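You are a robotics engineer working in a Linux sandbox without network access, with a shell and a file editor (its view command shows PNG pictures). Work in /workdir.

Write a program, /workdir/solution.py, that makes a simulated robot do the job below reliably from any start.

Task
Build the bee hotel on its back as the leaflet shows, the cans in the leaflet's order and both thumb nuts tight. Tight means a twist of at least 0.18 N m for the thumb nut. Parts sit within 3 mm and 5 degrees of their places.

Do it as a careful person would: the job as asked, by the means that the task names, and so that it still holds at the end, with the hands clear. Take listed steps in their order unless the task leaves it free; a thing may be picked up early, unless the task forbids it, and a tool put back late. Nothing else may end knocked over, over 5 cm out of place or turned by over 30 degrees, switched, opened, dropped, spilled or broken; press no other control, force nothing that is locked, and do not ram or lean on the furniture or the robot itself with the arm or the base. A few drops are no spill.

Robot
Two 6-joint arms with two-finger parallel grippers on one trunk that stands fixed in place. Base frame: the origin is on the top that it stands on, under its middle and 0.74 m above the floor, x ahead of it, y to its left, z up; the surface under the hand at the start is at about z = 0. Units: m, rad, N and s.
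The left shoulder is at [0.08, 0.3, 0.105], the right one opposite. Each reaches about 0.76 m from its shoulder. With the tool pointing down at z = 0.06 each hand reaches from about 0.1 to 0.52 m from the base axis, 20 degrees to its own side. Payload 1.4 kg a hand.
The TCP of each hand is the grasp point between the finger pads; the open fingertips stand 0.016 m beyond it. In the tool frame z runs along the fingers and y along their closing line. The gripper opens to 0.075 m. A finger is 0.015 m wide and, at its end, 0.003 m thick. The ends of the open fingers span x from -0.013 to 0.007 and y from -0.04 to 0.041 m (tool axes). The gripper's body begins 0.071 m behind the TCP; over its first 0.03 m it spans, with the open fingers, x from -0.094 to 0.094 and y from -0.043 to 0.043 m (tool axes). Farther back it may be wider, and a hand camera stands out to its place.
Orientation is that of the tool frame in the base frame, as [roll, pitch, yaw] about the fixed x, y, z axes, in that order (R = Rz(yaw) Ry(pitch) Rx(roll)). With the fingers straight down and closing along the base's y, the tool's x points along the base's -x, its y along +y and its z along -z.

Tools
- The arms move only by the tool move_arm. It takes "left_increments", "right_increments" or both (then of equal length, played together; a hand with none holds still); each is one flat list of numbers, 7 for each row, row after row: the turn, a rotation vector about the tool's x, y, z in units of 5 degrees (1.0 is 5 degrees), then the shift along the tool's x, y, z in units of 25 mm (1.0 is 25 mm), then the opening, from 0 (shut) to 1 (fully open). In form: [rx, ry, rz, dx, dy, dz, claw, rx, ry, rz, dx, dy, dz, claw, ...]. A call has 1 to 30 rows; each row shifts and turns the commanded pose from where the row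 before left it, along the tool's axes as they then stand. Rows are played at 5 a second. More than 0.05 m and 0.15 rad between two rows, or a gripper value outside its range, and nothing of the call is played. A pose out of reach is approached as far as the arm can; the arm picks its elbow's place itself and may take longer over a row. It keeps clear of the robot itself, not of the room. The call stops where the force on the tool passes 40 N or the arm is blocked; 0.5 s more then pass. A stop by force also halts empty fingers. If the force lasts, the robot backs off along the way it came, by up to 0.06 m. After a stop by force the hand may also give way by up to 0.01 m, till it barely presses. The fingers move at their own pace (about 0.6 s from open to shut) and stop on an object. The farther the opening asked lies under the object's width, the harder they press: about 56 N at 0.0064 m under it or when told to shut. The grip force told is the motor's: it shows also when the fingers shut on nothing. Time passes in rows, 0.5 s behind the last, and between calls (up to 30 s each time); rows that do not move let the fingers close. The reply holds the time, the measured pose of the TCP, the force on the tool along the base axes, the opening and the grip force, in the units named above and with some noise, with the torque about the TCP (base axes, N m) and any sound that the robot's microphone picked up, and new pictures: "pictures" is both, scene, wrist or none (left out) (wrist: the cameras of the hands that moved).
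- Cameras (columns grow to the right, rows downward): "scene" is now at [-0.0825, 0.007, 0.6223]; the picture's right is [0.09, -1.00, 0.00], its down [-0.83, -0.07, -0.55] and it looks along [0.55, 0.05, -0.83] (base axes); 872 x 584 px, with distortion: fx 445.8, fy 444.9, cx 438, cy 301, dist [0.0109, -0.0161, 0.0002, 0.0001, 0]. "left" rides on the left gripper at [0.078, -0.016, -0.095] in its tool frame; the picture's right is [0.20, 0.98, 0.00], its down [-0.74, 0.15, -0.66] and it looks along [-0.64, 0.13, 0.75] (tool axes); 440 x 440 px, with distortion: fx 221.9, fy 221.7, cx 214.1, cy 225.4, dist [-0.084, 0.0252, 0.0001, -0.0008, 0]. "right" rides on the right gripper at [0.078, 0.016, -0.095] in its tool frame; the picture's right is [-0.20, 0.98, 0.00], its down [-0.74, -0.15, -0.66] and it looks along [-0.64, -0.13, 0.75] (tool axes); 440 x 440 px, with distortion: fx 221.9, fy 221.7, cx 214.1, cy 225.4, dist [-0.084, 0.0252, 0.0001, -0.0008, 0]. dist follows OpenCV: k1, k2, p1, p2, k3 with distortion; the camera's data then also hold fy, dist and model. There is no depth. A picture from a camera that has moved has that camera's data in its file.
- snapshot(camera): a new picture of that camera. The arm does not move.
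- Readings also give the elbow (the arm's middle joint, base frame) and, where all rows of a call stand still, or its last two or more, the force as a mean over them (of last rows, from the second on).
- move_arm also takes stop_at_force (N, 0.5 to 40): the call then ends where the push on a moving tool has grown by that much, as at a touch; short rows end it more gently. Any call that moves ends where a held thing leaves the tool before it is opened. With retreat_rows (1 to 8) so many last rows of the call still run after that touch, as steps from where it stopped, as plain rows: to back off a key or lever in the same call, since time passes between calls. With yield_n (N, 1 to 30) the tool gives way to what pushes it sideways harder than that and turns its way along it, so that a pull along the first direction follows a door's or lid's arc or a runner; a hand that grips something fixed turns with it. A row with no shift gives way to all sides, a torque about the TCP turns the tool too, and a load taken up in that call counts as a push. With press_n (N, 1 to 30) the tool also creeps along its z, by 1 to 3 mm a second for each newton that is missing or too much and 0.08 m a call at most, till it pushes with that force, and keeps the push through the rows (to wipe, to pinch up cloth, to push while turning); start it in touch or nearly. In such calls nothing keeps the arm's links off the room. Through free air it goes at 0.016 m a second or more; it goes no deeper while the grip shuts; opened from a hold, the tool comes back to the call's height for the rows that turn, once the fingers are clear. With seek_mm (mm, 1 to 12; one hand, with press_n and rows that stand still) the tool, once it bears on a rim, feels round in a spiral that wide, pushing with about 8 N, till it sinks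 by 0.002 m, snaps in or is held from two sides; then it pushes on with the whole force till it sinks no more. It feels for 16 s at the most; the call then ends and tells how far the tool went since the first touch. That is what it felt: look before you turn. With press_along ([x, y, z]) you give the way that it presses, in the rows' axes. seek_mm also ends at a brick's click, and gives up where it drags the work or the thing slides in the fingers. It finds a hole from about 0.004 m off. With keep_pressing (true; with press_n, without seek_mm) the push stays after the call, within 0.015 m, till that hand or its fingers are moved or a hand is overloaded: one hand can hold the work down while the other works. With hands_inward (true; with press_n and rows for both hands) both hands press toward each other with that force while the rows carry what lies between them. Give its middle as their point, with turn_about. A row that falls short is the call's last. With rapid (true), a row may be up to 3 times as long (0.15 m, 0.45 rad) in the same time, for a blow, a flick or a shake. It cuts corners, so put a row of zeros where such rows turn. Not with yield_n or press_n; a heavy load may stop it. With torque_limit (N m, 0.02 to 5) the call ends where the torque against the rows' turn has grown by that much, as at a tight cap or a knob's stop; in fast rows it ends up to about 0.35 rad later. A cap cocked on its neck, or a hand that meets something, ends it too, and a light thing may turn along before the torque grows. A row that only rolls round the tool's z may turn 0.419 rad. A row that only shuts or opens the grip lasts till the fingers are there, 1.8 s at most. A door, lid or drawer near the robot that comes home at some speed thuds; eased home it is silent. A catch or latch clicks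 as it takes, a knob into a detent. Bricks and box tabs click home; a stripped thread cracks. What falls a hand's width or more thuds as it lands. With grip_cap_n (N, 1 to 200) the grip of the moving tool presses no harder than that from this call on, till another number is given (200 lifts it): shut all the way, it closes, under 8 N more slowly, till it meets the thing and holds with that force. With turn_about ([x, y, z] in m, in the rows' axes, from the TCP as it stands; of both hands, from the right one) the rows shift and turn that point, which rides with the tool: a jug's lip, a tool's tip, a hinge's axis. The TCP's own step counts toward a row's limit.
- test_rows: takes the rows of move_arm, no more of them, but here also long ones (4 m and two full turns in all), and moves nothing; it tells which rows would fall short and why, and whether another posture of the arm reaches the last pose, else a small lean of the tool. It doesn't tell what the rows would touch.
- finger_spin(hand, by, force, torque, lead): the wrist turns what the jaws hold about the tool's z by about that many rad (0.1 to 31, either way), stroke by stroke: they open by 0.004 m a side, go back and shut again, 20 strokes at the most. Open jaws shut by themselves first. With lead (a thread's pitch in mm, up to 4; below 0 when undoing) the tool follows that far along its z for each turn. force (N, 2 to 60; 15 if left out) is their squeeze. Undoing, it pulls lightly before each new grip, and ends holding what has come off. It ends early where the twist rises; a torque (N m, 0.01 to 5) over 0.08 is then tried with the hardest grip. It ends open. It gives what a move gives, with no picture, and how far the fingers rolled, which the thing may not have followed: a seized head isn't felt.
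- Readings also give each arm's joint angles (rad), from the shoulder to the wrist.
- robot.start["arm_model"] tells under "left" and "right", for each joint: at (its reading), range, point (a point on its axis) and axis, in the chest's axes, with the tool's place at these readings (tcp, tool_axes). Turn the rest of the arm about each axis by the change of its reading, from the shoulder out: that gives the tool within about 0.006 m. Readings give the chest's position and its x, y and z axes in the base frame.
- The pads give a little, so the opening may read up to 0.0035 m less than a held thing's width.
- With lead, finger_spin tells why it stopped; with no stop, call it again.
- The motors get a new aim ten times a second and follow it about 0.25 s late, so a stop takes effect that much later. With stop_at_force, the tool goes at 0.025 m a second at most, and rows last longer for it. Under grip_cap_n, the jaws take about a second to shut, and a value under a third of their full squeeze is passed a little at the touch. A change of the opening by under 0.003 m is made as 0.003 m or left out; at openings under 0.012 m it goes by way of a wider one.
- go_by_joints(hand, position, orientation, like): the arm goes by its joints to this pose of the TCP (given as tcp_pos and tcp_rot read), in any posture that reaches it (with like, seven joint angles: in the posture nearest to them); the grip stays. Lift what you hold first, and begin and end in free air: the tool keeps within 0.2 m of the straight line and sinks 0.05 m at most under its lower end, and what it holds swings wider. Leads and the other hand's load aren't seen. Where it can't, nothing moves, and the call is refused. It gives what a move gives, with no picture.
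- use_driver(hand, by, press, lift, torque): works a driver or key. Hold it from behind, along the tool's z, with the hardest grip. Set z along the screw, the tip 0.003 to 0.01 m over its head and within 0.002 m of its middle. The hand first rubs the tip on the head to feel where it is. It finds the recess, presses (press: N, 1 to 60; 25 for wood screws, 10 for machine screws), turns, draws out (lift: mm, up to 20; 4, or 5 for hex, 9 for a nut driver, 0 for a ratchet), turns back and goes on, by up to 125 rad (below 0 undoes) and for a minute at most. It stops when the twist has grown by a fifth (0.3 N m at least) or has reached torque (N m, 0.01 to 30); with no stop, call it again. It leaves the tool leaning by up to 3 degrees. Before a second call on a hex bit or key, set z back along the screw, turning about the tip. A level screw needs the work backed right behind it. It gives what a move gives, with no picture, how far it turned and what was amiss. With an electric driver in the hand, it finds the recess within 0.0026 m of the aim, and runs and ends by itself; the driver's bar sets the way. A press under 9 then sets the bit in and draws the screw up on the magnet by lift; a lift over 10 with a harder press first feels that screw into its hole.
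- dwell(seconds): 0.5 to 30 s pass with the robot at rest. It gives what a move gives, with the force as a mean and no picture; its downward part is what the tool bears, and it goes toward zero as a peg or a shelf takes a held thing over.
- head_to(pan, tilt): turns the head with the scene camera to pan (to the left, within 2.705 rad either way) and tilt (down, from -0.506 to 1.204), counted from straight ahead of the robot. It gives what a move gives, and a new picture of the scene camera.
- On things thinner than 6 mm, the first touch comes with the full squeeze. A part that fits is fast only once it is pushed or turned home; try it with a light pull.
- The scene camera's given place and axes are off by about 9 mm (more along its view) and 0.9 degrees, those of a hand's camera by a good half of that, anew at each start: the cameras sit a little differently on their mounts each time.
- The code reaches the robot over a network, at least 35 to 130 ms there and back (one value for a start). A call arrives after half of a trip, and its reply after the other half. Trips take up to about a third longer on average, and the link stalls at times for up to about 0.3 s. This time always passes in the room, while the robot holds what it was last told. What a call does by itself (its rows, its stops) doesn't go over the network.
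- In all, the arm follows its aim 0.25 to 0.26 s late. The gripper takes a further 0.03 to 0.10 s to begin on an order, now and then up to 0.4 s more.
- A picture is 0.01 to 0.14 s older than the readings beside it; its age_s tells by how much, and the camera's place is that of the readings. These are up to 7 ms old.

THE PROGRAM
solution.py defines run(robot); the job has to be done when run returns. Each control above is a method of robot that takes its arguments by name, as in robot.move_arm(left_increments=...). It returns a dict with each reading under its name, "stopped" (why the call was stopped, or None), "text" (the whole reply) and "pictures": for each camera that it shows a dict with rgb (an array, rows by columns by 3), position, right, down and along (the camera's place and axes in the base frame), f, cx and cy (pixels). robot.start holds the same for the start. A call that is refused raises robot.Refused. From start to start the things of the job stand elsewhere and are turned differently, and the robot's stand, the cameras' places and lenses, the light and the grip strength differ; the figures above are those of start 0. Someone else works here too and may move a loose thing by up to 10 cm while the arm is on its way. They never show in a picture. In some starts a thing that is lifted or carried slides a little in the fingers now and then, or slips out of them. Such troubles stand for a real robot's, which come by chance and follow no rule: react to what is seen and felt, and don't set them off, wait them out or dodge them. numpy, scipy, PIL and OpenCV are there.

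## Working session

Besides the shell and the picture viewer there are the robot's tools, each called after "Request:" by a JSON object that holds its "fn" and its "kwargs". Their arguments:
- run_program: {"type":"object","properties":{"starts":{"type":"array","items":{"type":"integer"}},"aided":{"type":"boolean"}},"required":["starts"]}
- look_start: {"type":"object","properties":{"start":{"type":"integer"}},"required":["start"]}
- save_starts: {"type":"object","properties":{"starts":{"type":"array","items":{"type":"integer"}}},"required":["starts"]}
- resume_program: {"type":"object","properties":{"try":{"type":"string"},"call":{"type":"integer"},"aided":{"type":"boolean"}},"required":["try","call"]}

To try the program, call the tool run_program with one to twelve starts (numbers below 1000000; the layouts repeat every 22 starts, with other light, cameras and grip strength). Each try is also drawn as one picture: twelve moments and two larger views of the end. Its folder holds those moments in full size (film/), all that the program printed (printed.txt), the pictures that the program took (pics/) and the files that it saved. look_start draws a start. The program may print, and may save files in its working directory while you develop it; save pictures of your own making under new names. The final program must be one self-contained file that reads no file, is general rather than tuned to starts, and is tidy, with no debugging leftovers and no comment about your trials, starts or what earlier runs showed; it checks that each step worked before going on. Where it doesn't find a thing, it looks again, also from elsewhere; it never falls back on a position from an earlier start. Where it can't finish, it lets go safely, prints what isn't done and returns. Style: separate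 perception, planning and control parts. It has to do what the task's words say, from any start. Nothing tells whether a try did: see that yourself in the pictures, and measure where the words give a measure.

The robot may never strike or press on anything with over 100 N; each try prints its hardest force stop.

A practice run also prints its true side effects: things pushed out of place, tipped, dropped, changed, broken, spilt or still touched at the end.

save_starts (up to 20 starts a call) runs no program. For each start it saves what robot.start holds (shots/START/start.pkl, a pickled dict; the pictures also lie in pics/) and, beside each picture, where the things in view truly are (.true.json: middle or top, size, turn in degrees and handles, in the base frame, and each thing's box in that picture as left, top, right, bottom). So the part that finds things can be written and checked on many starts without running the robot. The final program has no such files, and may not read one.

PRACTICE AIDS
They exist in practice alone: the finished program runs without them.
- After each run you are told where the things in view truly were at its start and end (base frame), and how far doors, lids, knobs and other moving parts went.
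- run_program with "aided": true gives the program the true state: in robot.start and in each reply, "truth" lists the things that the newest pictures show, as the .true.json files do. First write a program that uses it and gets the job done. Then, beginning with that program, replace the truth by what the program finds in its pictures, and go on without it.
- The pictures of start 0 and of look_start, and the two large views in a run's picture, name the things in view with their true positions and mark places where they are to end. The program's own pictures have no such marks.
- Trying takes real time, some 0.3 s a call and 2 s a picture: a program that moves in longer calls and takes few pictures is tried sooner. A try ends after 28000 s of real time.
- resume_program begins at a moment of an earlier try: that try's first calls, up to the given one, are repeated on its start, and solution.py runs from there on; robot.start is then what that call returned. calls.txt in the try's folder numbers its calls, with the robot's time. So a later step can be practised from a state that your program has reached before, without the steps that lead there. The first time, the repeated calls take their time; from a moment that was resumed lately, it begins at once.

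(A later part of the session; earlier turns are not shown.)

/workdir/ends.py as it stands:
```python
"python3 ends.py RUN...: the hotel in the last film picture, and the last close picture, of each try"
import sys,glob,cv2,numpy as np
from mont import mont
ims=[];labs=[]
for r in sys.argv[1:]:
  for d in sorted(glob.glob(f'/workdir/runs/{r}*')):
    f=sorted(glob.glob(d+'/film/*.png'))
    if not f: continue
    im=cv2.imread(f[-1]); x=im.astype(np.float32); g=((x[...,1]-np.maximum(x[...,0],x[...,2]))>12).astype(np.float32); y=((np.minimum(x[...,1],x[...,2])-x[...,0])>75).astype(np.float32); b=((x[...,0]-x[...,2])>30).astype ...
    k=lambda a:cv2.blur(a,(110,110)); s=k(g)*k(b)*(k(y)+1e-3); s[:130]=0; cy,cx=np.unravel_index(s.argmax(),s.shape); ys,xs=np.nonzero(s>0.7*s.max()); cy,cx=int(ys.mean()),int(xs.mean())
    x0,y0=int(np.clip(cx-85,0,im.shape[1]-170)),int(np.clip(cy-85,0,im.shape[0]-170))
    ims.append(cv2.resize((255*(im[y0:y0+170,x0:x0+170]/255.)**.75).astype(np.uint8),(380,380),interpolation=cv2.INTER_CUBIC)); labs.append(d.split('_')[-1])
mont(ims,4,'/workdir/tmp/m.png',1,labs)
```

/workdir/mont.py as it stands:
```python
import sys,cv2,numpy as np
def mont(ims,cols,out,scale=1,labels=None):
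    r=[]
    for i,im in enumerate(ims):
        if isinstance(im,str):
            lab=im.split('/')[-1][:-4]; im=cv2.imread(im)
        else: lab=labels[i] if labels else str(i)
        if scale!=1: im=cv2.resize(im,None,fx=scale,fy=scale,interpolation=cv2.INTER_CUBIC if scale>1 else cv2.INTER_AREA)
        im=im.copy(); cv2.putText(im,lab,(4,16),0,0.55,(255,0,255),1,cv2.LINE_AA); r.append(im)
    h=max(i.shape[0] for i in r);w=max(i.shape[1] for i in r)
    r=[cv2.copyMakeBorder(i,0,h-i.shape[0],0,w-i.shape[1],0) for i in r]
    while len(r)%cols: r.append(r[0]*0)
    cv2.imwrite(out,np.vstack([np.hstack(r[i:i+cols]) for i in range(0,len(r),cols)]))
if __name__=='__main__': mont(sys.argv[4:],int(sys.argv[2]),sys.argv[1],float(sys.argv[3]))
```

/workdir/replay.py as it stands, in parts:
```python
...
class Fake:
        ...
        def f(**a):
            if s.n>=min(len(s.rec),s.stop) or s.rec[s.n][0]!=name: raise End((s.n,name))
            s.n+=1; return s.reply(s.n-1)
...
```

```bash
cd /workdir && cmp solution.py bak/final_ctx17a.py && echo same && cat > chk.py <<'E'
"each line: start | frame x y yaw | two dividers | block | 8 canes | 3 cans | log   (mm, as told at the end)"
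import sys,numpy as np
SP={'div':[(-54.8,0),(11.2,0)],'block':[(-21.8,0)],'cane':[(-21.8+x*13.45,y*21) for x in(1,-1) for y in(3,1,-1,-3)],'can':[(-86.8,55.8),(-86.8,0),(-86.8,-55.8)],'log':[(45.8,0)]}
for line in sys.stdin:
    if not line.strip(): continue
    s,f,*g=line.split('|'); x,y,yaw=map(float,f.split()); G=[np.array(t.split(),float).reshape(-1,2) for t in g]
    def offs(a):
        c,sn=np.cos(np.radians(a+90)),np.sin(np.radians(a+90)); R=np.array([[c,-sn],[sn,c]])
        return [np.linalg.norm(((p-(x,y))@R)[:,None]-np.array(SP[k]),axis=-1).min(1) for k,p in zip(SP,G)]
    a=min(np.linspace(yaw-.5,yaw+.5,11),key=lambda a:sum((o**2).sum() for k,o in zip(SP,offs(a)) if k!='can'))
    print(s,' '.join('%s %.1f'%(k,o.max()) for k,o in zip(SP,offs(a)) if len(o)))
E
python3 chk.py <<'E'
129|375 96 -86|387 97 321 92|353 95|337 115 365 116 335 157 362 158 341 73 344 30 371 32 367 75|285 145 289 89 292 33|423 99
141|368 152 -78|315 141 379 154|348 147|356 171 330 165 348 212 321 206 338 124 366 129 347 83 374 89|272 188 283 134 294 80|414 162
144|349 90 -90|360 91 294 91|326 91|339 112 340 70 312 112 312 153 339 155 313 27 314 70 340 28|261 146 262 91 261 36|394 91
145|381 -14 -93|327 -11 393 -14|360 -13|343 -75 375 7 349 50 345 -33 347 9 376 49 372 -35 370 -77|299 45 295 -9 292 -65|429 -16
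146|381 404 -95|392 402 327 408|360 406|374 425 340 344 367 342 378 467 347 428 370 384 351 469 344 386|300 466 295 410 291 356|428 400
130|257 149 -85|268 150 202 144|235 148|246 170 243 211 215 210 223 126 228 84 253 86 219 168 250 129|164 196 170 141 177 86|303 153
E
python3 ends.py 064
```

```text
same
129 div 0.9 block 0.6 cane 1.5 can 1.3 log 2.3
141 div 0.8 block 1.4 cane 1.9 can 1.1 log 1.3
144 div 1.1 block 1.6 cane 2.5 can 2.3 log 1.2
145 div 1.0 block 0.8 cane 1.4 can 2.2 log 2.3
146 div 1.1 block 0.7 cane 0.9 can 1.4 log 1.4
130 div 0.6 block 0.9 cane 2.0 can 2.3 log 0.4
```

View /workdir/tmp/m.png

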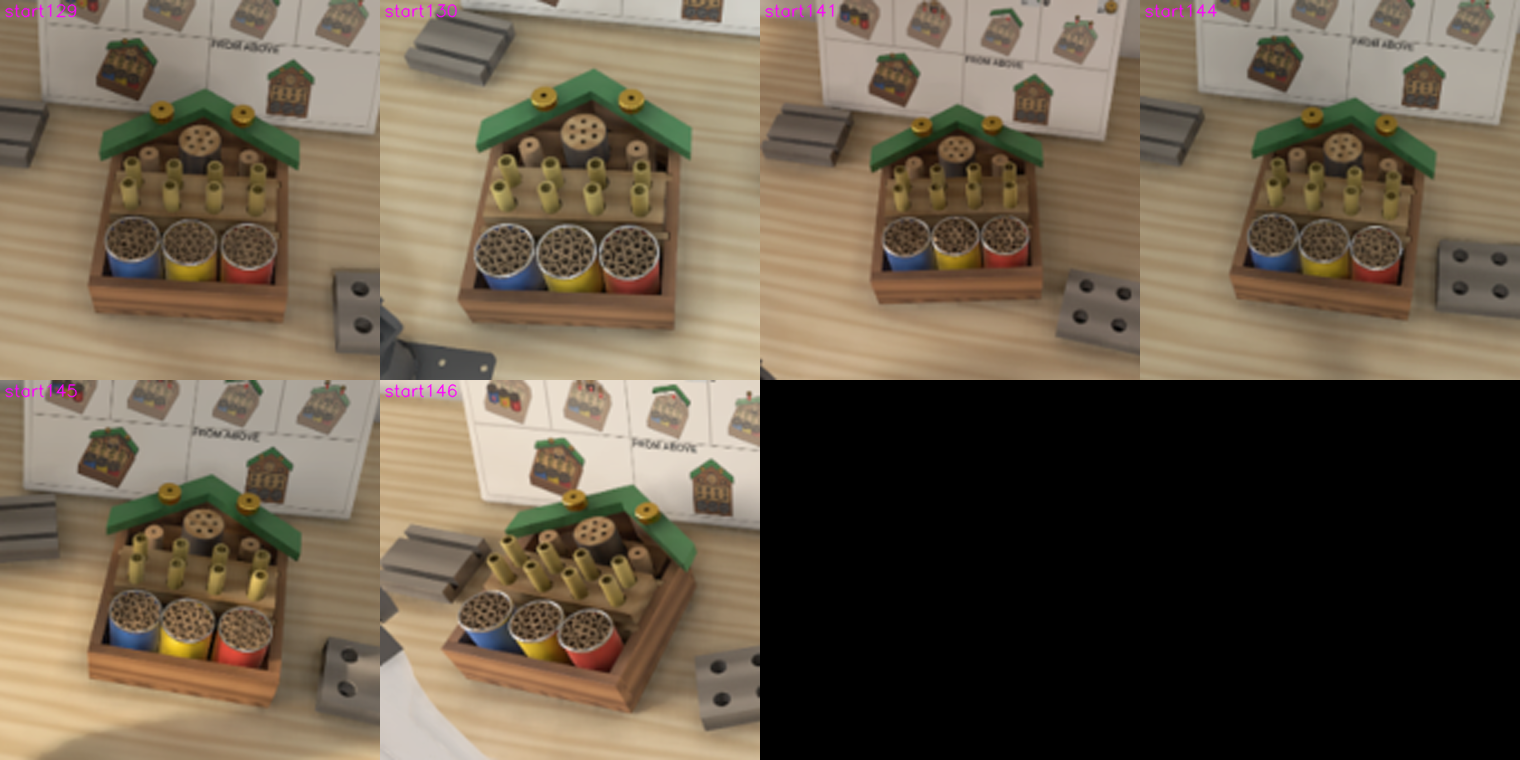

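Request:
{"fn": "run_program", "kwargs": {"starts": [131,132,133,134,135,136]}}

```text
start 131: the program ran to its end; ended at 1788 s after 1183 calls; force stops 0; side effects: none; picture: runs/065_start131/film.png
truly, at the start (base frame, m): bee hotel frame middle [0.378, -0.104, 0.039], turned -95.0 degrees; divider board middle [0.442, 0.124, 0.031], turned -90.0 degrees; divider board middle [0.494, 0.124, 0.031], turned -90.0 degrees; cane block middle [0.353, 0.139, 0.031], turned -97.0 degrees; bamboo cane middle [0.286, -0.326, 0.042], turned -78.0 degrees; bamboo cane middle [0.327, -0.317, 0.042], turned -78.0 degrees; bamboo cane middle [0.295, -0.369, 0.042], turned -78.0 degrees; bamboo cane middle [0.337, -0.36, 0.042], turned -78.0 degrees; bamboo cane middle [0.305, -0.412, 0.042], turned -78.0 degrees; bamboo cane middle [0.346, -0.403, 0.042], turned -78.0 degrees; bamboo cane middle [0.314, -0.455, 0.042], turned -78.0 degrees; bamboo cane middle [0.355, -0.446, 0.042], turned -78.0 degrees; nesting can middle [0.202, 0.1, 0.036], turned -164.0 degrees; nesting can middle [0.264, 0.259, 0.036], turned -7.0 degrees; nesting can middle [0.453, 0.332, 0.036], turned -65.0 degrees; drilled log middle [0.138, -0.476, 0.027], turned -133.0 degrees
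truly, at the end (base frame, m): bee hotel frame middle [0.378, -0.105, 0.039], turned -96.0 degrees; divider board middle [0.323, -0.099, 0.033], turned -96.0 degrees; cane block middle [0.357, -0.103, 0.041], turned -96.0 degrees; bamboo cane middle [0.341, -0.123, 0.068], turned -66.0 degrees; bamboo cane middle [0.376, -0.042, 0.068], turned -37.0 degrees; bamboo cane middle [0.349, -0.04, 0.068], turned -6.0 degrees; bamboo cane middle [0.368, -0.125, 0.068], turned -36.0 degrees; bamboo cane middle [0.345, -0.08, 0.068], turned -20.0 degrees; bamboo cane middle [0.363, -0.168, 0.068], turned -36.0 degrees; bamboo cane middle [0.372, -0.084, 0.068], turned -21.0 degrees; bamboo cane middle [0.337, -0.165, 0.068], turned -36.0 degrees; nesting can middle [0.298, -0.04, 0.046], turned 176.0 degrees; nesting can middle [0.292, -0.095, 0.046], turned -40.0 degrees; nesting can middle [0.286, -0.152, 0.046], turned -153.0 degrees; drilled log middle [0.424, -0.109, 0.053], turned -63.0 degrees; drilled cork middle [0.417, -0.054, 0.049], turned 47.0 degrees
The leaflet's cans, from left to right: blue, yellow, red.
Trying again: the thumb nut has slipped out.
Trying again: the thumb nut on its side had to be drawn out first.
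Trying again: the thumb nut on its side had to be drawn out first.
Trying again: the thumb nut on its side had to be drawn out first.
A thumb nut is tight: the wrist has felt 0.46 N m.
A thumb nut is tight: the wrist has felt 0.51 N m.
The bee hotel is built, and both thumb nuts are tight.

start 132: the program ran to its end; ended at 1832 s after 1186 calls; force stops 0; side effects: none; picture: runs/065_start132/film.png
truly, at the start (base frame, m): bee hotel frame middle [0.332, 0.076, 0.039], turned -87.0 degrees; divider board middle [0.389, 0.34, 0.031], turned -90.0 degrees; divider board middle [0.441, 0.341, 0.031], turned -90.0 degrees; cane block middle [0.31, 0.295, 0.031], turned -90.0 degrees; bamboo cane middle [0.191, -0.091, 0.042], turned -89.0 degrees; bamboo cane middle [0.233, -0.09, 0.042], turned -89.0 degrees; bamboo cane middle [0.192, -0.135, 0.042], turned -89.0 degrees; bamboo cane middle [0.234, -0.134, 0.042], turned -89.0 degrees; bamboo cane middle [0.193, -0.179, 0.042], turned -89.0 degrees; bamboo cane middle [0.235, -0.178, 0.042], turned -89.0 degrees; bamboo cane middle [0.194, -0.223, 0.042], turned -89.0 degrees; bamboo cane middle [0.236, -0.222, 0.042], turned -89.0 degrees; nesting can middle [0.069, 0.152, 0.036], turned -130.0 degrees; nesting can middle [0.213, 0.244, 0.036], turned -119.0 degrees; nesting can middle [0.14, 0.389, 0.036], turned -132.0 degrees; drilled log middle [0.19, -0.369, 0.027], turned -117.0 degrees
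truly, at the end (base frame, m): bee hotel frame middle [0.333, 0.076, 0.039], turned -88.0 degrees; divider board middle [0.344, 0.076, 0.033], turned 92.0 degrees; divider board middle [0.278, 0.074, 0.033], turned 92.0 degrees; cane block middle [0.31, 0.075, 0.041], turned -88.0 degrees; bamboo cane middle [0.323, 0.097, 0.068], turned -43.0 degrees; bamboo cane middle [0.322, 0.138, 0.068], turned -58.0 degrees; bamboo cane middle [0.294, 0.138, 0.068], turned -43.0 degrees; bamboo cane middle [0.296, 0.095, 0.068], turned -58.0 degrees; bamboo cane middle [0.325, 0.012, 0.068], turned -88.0 degrees; bamboo cane middle [0.297, 0.053, 0.068], turned -88.0 degrees; bamboo cane middle [0.299, 0.011, 0.068], turned -28.0 degrees; bamboo cane middle [0.324, 0.054, 0.068], turned -58.0 degrees; nesting can middle [0.244, 0.128, 0.046], turned 157.0 degrees; nesting can middle [0.246, 0.072, 0.046], turned 167.0 degrees; nesting can middle [0.248, 0.017, 0.046], turned 132.0 degrees; drilled log middle [0.38, 0.077, 0.053], turned -144.0 degrees
The leaflet's cans, from left to right: blue, yellow, red.
Trying again: the red can has slipped out.
Trying again: the red can on its side has slipped out.
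Trying again: the red can has slipped out.
Trying again: the thumb nut has slipped out.
A thumb nut is tight: the wrist has felt 0.50 N m.
A thumb nut is tight: the wrist has felt 0.45 N m.
The bee hotel is built, and both thumb nuts are tight.

start 133: the program ran to its end; ended at 1688 s after 1163 calls; force stops 0; side effects: none; picture: runs/065_start133/film.png
truly, at the start (base frame, m): bee hotel frame middle [0.384, 0.003, 0.039], turned -90.0 degrees; divider board middle [0.439, 0.261, 0.031], turned -77.0 degrees; divider board middle [0.49, 0.272, 0.031], turned -77.0 degrees; cane block middle [0.337, 0.219, 0.031], turned 111.0 degrees; bamboo cane middle [0.303, -0.155, 0.042], turned -96.0 degrees; bamboo cane middle [0.345, -0.159, 0.042], turned -96.0 degrees; bamboo cane middle [0.299, -0.199, 0.042], turned -96.0 degrees; bamboo cane middle [0.34, -0.203, 0.042], turned -96.0 degrees; bamboo cane middle [0.294, -0.242, 0.042], turned -96.0 degrees; bamboo cane middle [0.336, -0.247, 0.042], turned -96.0 degrees; bamboo cane middle [0.29, -0.286, 0.042], turned -96.0 degrees; bamboo cane middle [0.332, -0.29, 0.042], turned -96.0 degrees; nesting can middle [0.167, 0.122, 0.036], turned -86.0 degrees; nesting can middle [0.27, 0.385, 0.036], turned 106.0 degrees; nesting can middle [0.076, 0.139, 0.036], turned -121.0 degrees; drilled log middle [0.307, -0.418, 0.027], turned -72.0 degrees
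truly, at the end (base frame, m): bee hotel frame middle [0.383, 0.003, 0.039], turned -91.0 degrees; divider board middle [0.328, 0.004, 0.033], turned -91.0 degrees; divider board middle [0.394, 0.003, 0.033], turned -91.0 degrees; cane block middle [0.362, 0.003, 0.041], turned 89.0 degrees; bamboo cane middle [0.348, -0.018, 0.068], turned -77.0 degrees; bamboo cane middle [0.376, 0.023, 0.068], turned -76.0 degrees; bamboo cane middle [0.35, 0.066, 0.068], turned -61.0 degrees; bamboo cane middle [0.374, -0.061, 0.068], turned -76.0 degrees; bamboo cane middle [0.348, 0.024, 0.068], turned -45.0 degrees; bamboo cane middle [0.376, 0.065, 0.068], turned -61.0 degrees; bamboo cane middle [0.375, -0.018, 0.068], turned -31.0 degrees; bamboo cane middle [0.347, -0.061, 0.068], turned -46.0 degrees; nesting can middle [0.297, 0.06, 0.046], turned -177.0 degrees; nesting can middle [0.296, 0.003, 0.046], turned -92.0 degrees; nesting can middle [0.296, -0.051, 0.046], turned -137.0 degrees; drilled log middle [0.429, 0.002, 0.053], turned -138.0 degrees
The leaflet's cans, from left to right: blue, yellow, red.
Trying again: the yellow can has slipped out.
Trying again: the log has slipped out.
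Trying again: the roof has slipped out.
A thumb nut is tight: the wrist has felt 0.48 N m.
A thumb nut is tight: the wrist has felt 0.55 N m.
The bee hotel is built, and both thumb nuts are tight.

start 134: the program ran to its end; ended at 1281 s after 955 calls; force stops 0; side effects: none; picture: runs/065_start134/film.png
truly, at the start (base frame, m): bee hotel frame middle [0.366, 0.11, 0.039], turned -94.0 degrees; divider board middle [0.436, 0.325, 0.031], turned -91.0 degrees; divider board middle [0.488, 0.324, 0.031], turned -91.0 degrees; cane block middle [0.368, 0.334, 0.031], turned -91.0 degrees; bamboo cane middle [0.323, -0.045, 0.042], turned -108.0 degrees; bamboo cane middle [0.363, -0.058, 0.042], turned -108.0 degrees; bamboo cane middle [0.31, -0.087, 0.042], turned -108.0 degrees; bamboo cane middle [0.35, -0.099, 0.042], turned -108.0 degrees; bamboo cane middle [0.296, -0.129, 0.042], turned -108.0 degrees; bamboo cane middle [0.336, -0.141, 0.042], turned -108.0 degrees; bamboo cane middle [0.283, -0.171, 0.042], turned -108.0 degrees; bamboo cane middle [0.323, -0.183, 0.042], turned -108.0 degrees; nesting can middle [0.241, 0.351, 0.036], turned -135.0 degrees; nesting can middle [0.372, 0.497, 0.036], turned 53.0 degrees; nesting can middle [0.214, 0.524, 0.036], turned 158.0 degrees; drilled log middle [0.389, -0.308, 0.027], turned 128.0 degrees
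truly, at the end (base frame, m): bee hotel frame middle [0.366, 0.111, 0.039], turned -94.0 degrees; divider board middle [0.377, 0.111, 0.033], turned 86.0 degrees; divider board middle [0.311, 0.116, 0.033], turned 86.0 degrees; cane block middle [0.344, 0.112, 0.041], turned 86.0 degrees; bamboo cane middle [0.359, 0.133, 0.068], turned -94.0 degrees; bamboo cane middle [0.332, 0.135, 0.068], turned -94.0 degrees; bamboo cane middle [0.336, 0.176, 0.068], turned -64.0 degrees; bamboo cane middle [0.357, 0.091, 0.068], turned -94.0 degrees; bamboo cane middle [0.362, 0.174, 0.068], turned -64.0 degrees; bamboo cane middle [0.33, 0.093, 0.068], turned -79.0 degrees; bamboo cane middle [0.353, 0.048, 0.068], turned -94.0 degrees; bamboo cane middle [0.326, 0.05, 0.068], turned -109.0 degrees; nesting can middle [0.283, 0.173, 0.046], turned -169.0 degrees; nesting can middle [0.28, 0.117, 0.046], turned -41.0 degrees; nesting can middle [0.276, 0.06, 0.046], turned 4.0 degrees; drilled log middle [0.412, 0.108, 0.053], turned -100.0 degrees
The leaflet's cans, from left to right: blue, yellow, red.
A thumb nut is tight: the wrist has felt 0.51 N m.
A thumb nut is tight: the wrist has felt 0.52 N m.
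The bee hotel is built, and both thumb nuts are tight.

start 135: the program ran to its end; ended at 1292 s after 965 calls; force stops 0; side effects: none; picture: runs/065_start135/film.png
truly, at the start (base frame, m): bee hotel frame middle [0.375, 0.11, 0.039], turned -90.0 degrees; divider board middle [0.426, 0.362, 0.031], turned -95.0 degrees; divider board middle [0.478, 0.358, 0.031], turned -95.0 degrees; cane block middle [0.317, 0.327, 0.031], turned -110.0 degrees; bamboo cane middle [0.284, -0.035, 0.042], turned -87.0 degrees; bamboo cane middle [0.326, -0.033, 0.042], turned -87.0 degrees; bamboo cane middle [0.286, -0.079, 0.042], turned -87.0 degrees; bamboo cane middle [0.328, -0.077, 0.042], turned -87.0 degrees; bamboo cane middle [0.288, -0.123, 0.042], turned -87.0 degrees; bamboo cane middle [0.33, -0.121, 0.042], turned -87.0 degrees; bamboo cane middle [0.29, -0.167, 0.042], turned -87.0 degrees; bamboo cane middle [0.332, -0.165, 0.042], turned -87.0 degrees; nesting can middle [0.144, 0.164, 0.036], turned 65.0 degrees; nesting can middle [0.176, 0.486, 0.036], turned -36.0 degrees; drilled log middle [0.205, -0.197, 0.027], turned -29.0 degrees; drilled cork middle [0.227, -0.036, 0.023], turned -86.0 degrees
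truly, at the end (base frame, m): bee hotel frame middle [0.374, 0.111, 0.039], turned -90.0 degrees; divider board middle [0.385, 0.111, 0.033], turned 90.0 degrees; divider board middle [0.319, 0.112, 0.033], turned -90.0 degrees; cane block middle [0.353, 0.111, 0.041], turned 90.0 degrees; bamboo cane middle [0.339, 0.174, 0.068], turned -45.0 degrees; bamboo cane middle [0.339, 0.09, 0.068], turned -90.0 degrees; bamboo cane middle [0.365, 0.09, 0.068], turned -60.0 degrees; bamboo cane middle [0.366, 0.174, 0.068], turned -59.0 degrees; bamboo cane middle [0.366, 0.132, 0.068], turned -60.0 degrees; bamboo cane middle [0.339, 0.132, 0.068], turned -45.0 degrees; bamboo cane middle [0.339, 0.047, 0.068], turned -90.0 degrees; bamboo cane middle [0.366, 0.047, 0.068], turned -75.0 degrees; nesting can middle [0.287, 0.166, 0.046], turned -24.0 degrees; nesting can middle [0.287, 0.111, 0.046], turned 129.0 degrees; nesting can middle [0.287, 0.055, 0.046], turned 78.0 degrees; drilled log middle [0.42, 0.111, 0.053], turned 91.0 degrees
The leaflet's cans, from left to right: blue, yellow, red.
A thumb nut is tight: the wrist has felt 0.52 N m.
A thumb nut is tight: the wrist has felt 0.48 N m.
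The bee hotel is built, and both thumb nuts are tight.

start 136: the program ran to its end; ended at 1300 s after 976 calls; force stops 0; side effects: none; picture: runs/065_start136/film.png
truly, at the start (base frame, m): bee hotel frame middle [0.382, 0.124, 0.039], turned -89.0 degrees; divider board middle [0.425, 0.386, 0.031], turned -90.0 degrees; divider board middle [0.477, 0.386, 0.031], turned -90.0 degrees; cane block middle [0.351, 0.374, 0.031], turned -86.0 degrees; bamboo cane middle [0.322, -0.041, 0.042], turned -102.0 degrees; bamboo cane middle [0.363, -0.049, 0.042], turned -102.0 degrees; bamboo cane middle [0.313, -0.084, 0.042], turned -102.0 degrees; bamboo cane middle [0.354, -0.092, 0.042], turned -102.0 degrees; bamboo cane middle [0.304, -0.127, 0.042], turned -102.0 degrees; bamboo cane middle [0.345, -0.136, 0.042], turned -102.0 degrees; bamboo cane middle [0.295, -0.17, 0.042], turned -102.0 degrees; bamboo cane middle [0.336, -0.179, 0.042], turned -102.0 degrees; nesting can middle [0.111, 0.145, 0.036], turned -134.0 degrees; nesting can middle [0.185, 0.242, 0.036], turned -129.0 degrees; nesting can middle [0.169, 0.397, 0.036], turned -172.0 degrees; drilled log middle [0.281, -0.36, 0.027], turned 10.0 degrees
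truly, at the end (base frame, m): bee hotel frame middle [0.382, 0.126, 0.039], turned -89.0 degrees; divider board middle [0.393, 0.126, 0.033], turned 91.0 degrees; divider board middle [0.327, 0.126, 0.033], turned 91.0 degrees; cane block middle [0.359, 0.127, 0.041], turned 91.0 degrees; bamboo cane middle [0.372, 0.148, 0.068], turned -77.0 degrees; bamboo cane middle [0.344, 0.189, 0.068], turned -75.0 degrees; bamboo cane middle [0.371, 0.189, 0.068], turned -59.0 degrees; bamboo cane middle [0.346, 0.105, 0.068], turned -74.0 degrees; bamboo cane middle [0.373, 0.106, 0.068], turned -74.0 degrees; bamboo cane middle [0.345, 0.148, 0.068], turned -74.0 degrees; bamboo cane middle [0.373, 0.064, 0.068], turned -89.0 degrees; bamboo cane middle [0.346, 0.063, 0.068], turned -90.0 degrees; nesting can middle [0.294, 0.18, 0.046], turned 136.0 degrees; nesting can middle [0.295, 0.124, 0.046], turned 98.0 degrees; nesting can middle [0.296, 0.068, 0.046], turned -6.0 degrees; drilled log middle [0.428, 0.128, 0.053], turned 147.0 degrees
The leaflet's cans, from left to right: blue, yellow, red.
A thumb nut is tight: the wrist has felt 0.49 N m.
A thumb nut is tight: the wrist has felt 0.49 N m.
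The bee hotel is built, and both thumb nuts are tight.
```

```bash
cd /workdir && python3 chk.py <<'E'
131|378 -105 -96|323 -99|357 -103|341 -123 376 -42 349 -40 368 -125 345 -80 363 -168 372 -84 337 -165|298 -40 292 -95 286 -152|424 -109
132|333 76 -88|344 76 278 74|310 75|323 97 322 138 294 138 296 95 325 12 297 53 299 11 324 54|244 128 246 72 248 17|380 77
133|383 3 -91|328 4 394 3|362 3|348 -18 376 23 350 66 374 -61 348 24 376 65 375 -18 347 -61|297 60 296 3 296 -51|429 2
134|366 111 -94|377 111 311 116|344 112|359 133 332 135 336 176 357 91 362 174 330 93 353 48 326 50|283 173 280 117 276 60|412 108
135|374 111 -90|385 111 319 112|353 111|339 174 339 90 365 90 366 174 366 132 339 132 339 47 366 47|287 166 287 111 287 55|420 111
136|382 126 -89|393 126 327 126|359 127|372 148 344 189 371 189 346 105 373 106 345 148 373 64 346 63|294 180 295 124 296 68|428 128
E
python3 ends.py 065; ls runs/065_start131 runs/065_start131/film; ls runs/065_start131/pics | grep png | tail -12; ls runs/065_start131/pics | wc -l; cat mont.py
```

```text
131 div 0.9 block 0.7 cane 1.3 can 1.7 log 0.6
132 div 0.4 block 1.2 cane 2.0 can 1.0 log 1.4
133 div 0.3 block 0.9 cane 1.5 can 1.2 log 0.4
134 div 1.0 block 0.7 cane 0.9 can 1.8 log 0.5
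135 div 0.9 block 0.8 cane 1.1 can 1.0 log 0.2
136 div 0.6 block 1.7 cane 2.1 can 1.3 log 1.5
runs/065_start131:
calls.txt
film
film.png
pics
printed.txt
solution.py

runs/065_start131/film:
00_0s.png
01_109s.png
02_278s.png
03_512s.png
04_717s.png
05_888s.png
06_930s.png
07_1067s.png
08_1150s.png
09_1365s.png
10_1597s.png
11_1788s.png
959_right.png
961_right.png
966_right.png
968_right.png
974_right.png
976_right.png
981_right.png
983_right.png
988_right.png
990_right.png
995_right.png
997_right.png
698
import sys,cv2,numpy as np
def mont(ims,cols,out,scale=1,labels=None):
    r=[]
    for i,im in enumerate(ims):
        if isinstance(im,str):
            lab=im.split('/')[-1][:-4]; im=cv2.imread(im)
        else: lab=labels[i] if labels else str(i)
        if scale!=1: im=cv2.resize(im,None,fx=scale,fy=scale,interpolation=cv2.INTER_CUBIC if scale>1 else cv2.INTER_AREA)
        im=im.copy(); cv2.putText(im,lab,(4,16),0,0.55,(255,0,255),1,cv2.LINE_AA); r.append(im)
    h=max(i.shape[0] for i in r);w=max(i.shape[1] for i in r)
    r=[cv2.copyMakeBorder(i,0,h-i.shape[0],0,w-i.shape[1],0) for i in r]
    while len(r)%cols: r.append(r[0]*0)
    cv2.imwrite(out,np.vstack([np.hstack(r[i:i+cols]) for i in range(0,len(r),cols)]))
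if __name__=='__main__': mont(sys.argv[4:],int(sys.argv[2]),sys.argv[1],float(sys.argv[3]))
```

View /workdir/tmp/m.png

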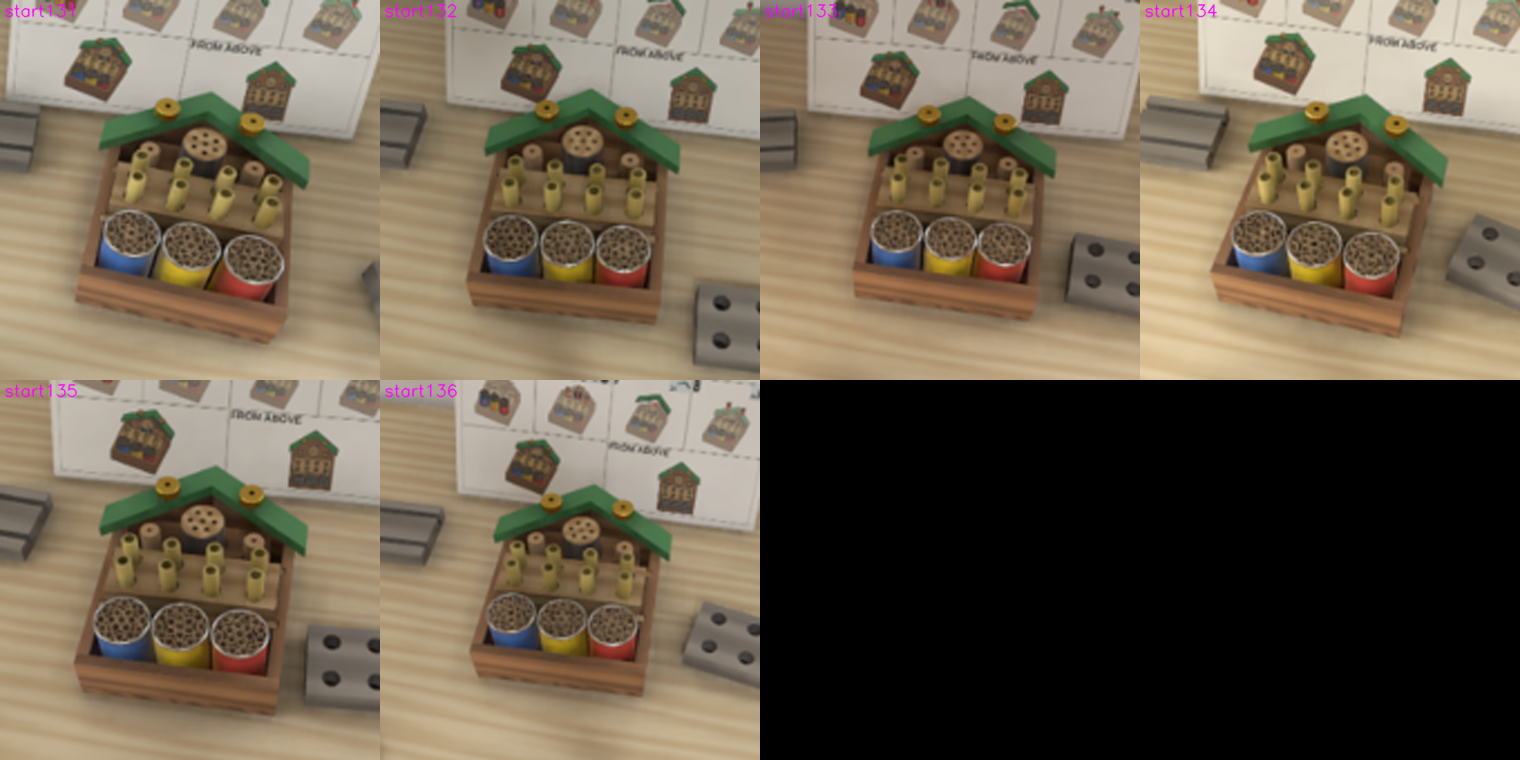

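View /workdir/runs/065_start131/film.png

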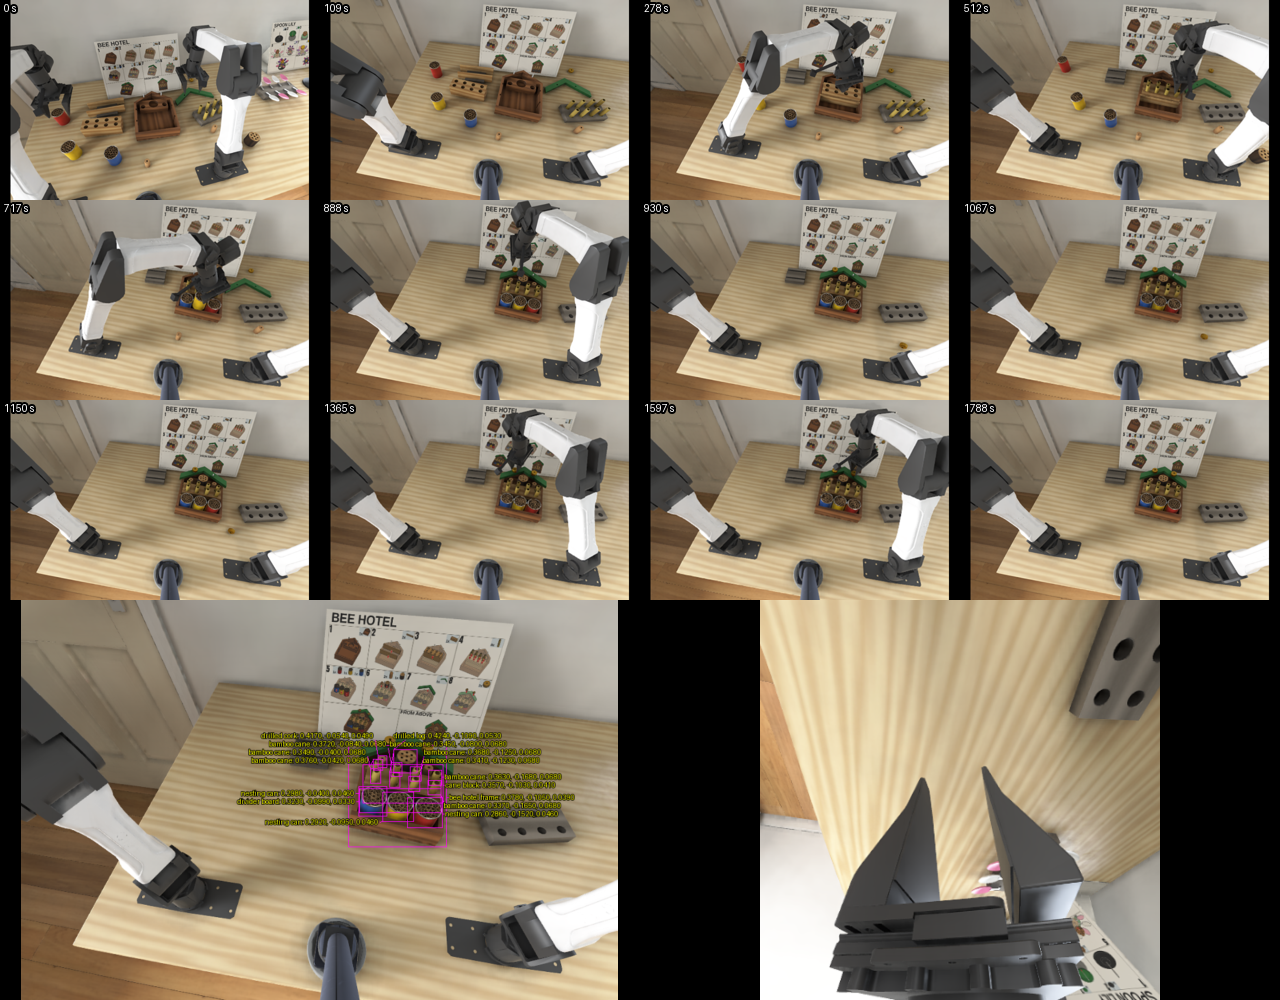

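```bash
cd /workdir && P=runs/065_start131/pics && L=$(ls $P | grep png | sort -n) && last=$(echo "$L" | grep -v scene | tail -2 | sed "s#^#$P/#") && python3 - $last <<'E'
import sys,glob,cv2
from mont import mont
P='/workdir/runs/065_start131/pics/'
sc=sorted(glob.glob(P+'*_scene.png'),key=lambda f:int(f.split('/')[-1].split('_')[0]))
pick=[f for f in sc if 40<int(f.split('/')[-1].split('_')[0])<150][-4:]
ims=[cv2.resize(cv2.imread(f)[170:390,450:670],(550,550),interpolation=cv2.INTER_CUBIC) for f in pick]+[cv2.resize(cv2.imread(f),(550,550),interpolation=cv2.INTER_CUBIC) for f in sys.argv[1:]]
mont(ims,3,'/workdir/tmp/m.png',1,[f.split('/')[-1] for f in pick+sys.argv[1:]])
E
cmp solution.py runs/065_start131/solution.py && cmp solution.py runs/064_start141/solution.py && echo "same file as run"; grep -nE "open\(|pickle|truth|#dev|note\(|import |sleep" solution.py; sed -n 1,30p solution.py; grep -nE "#|\"\"\"" solution.py | grep -iE "trial|start [0-9]|earlier run|runs? (showed|[0-9])|debug|todo"
```

```text
same file as run
8:import functools
9:import itertools
10:import math
11:from dataclasses import dataclass, replace
13:import cv2
14:import numpy as np
15:from scipy import ndimage
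16:from scipy.optimize import linear_sum_assignment
17:from scipy.sparse.csgraph import dijkstra
18:from scipy.spatial import ConvexHull
19:from scipy.spatial.transform import Rotation
"""Builds the bee hotel on its back as its leaflet shows.

Perception fits edge models of the parts to the pictures of all three cameras, and learns the errors of the
cameras and of the arms' readings along the way. Planning chooses grips, postures and ways through the air.
Control moves the hands by what they see and feel. The job, at the end, takes the leaflet's steps in their
order and checks each before it goes on.
"""
import functools
import itertools
import math
from dataclasses import dataclass, replace

import cv2
import numpy as np
from scipy import ndimage
from scipy.optimize import linear_sum_assignment
from scipy.sparse.csgraph import dijkstra
from scipy.spatial import ConvexHull
from scipy.spatial.transform import Rotation

# ======================================================================================
# Geometry. Lengths are in mm and angles in rad; a pose is a 4 x 4 matrix, and a twist
# is a small change of a pose in its own axes: three turns, then three shifts.
# ======================================================================================

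DEG = math.pi / 180
UP = np.array([0.0, 0.0, 1.0])


def turn(vector):
```

View /workdir/tmp/m.png

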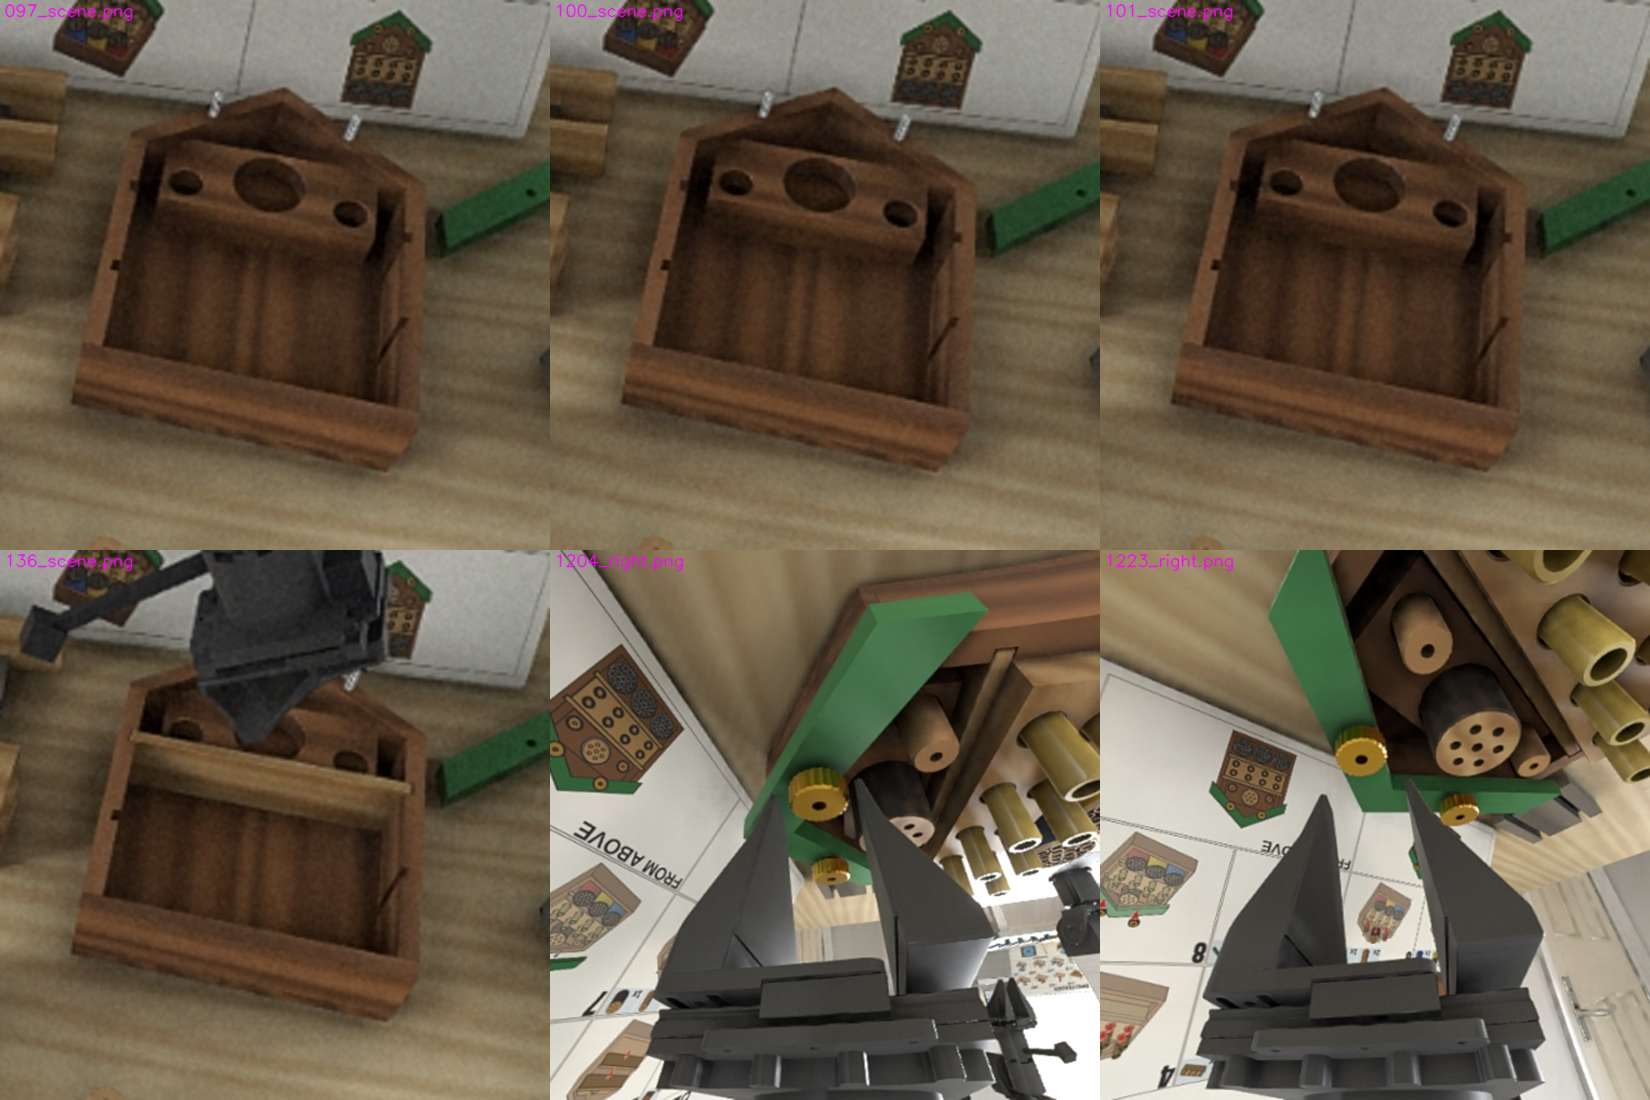

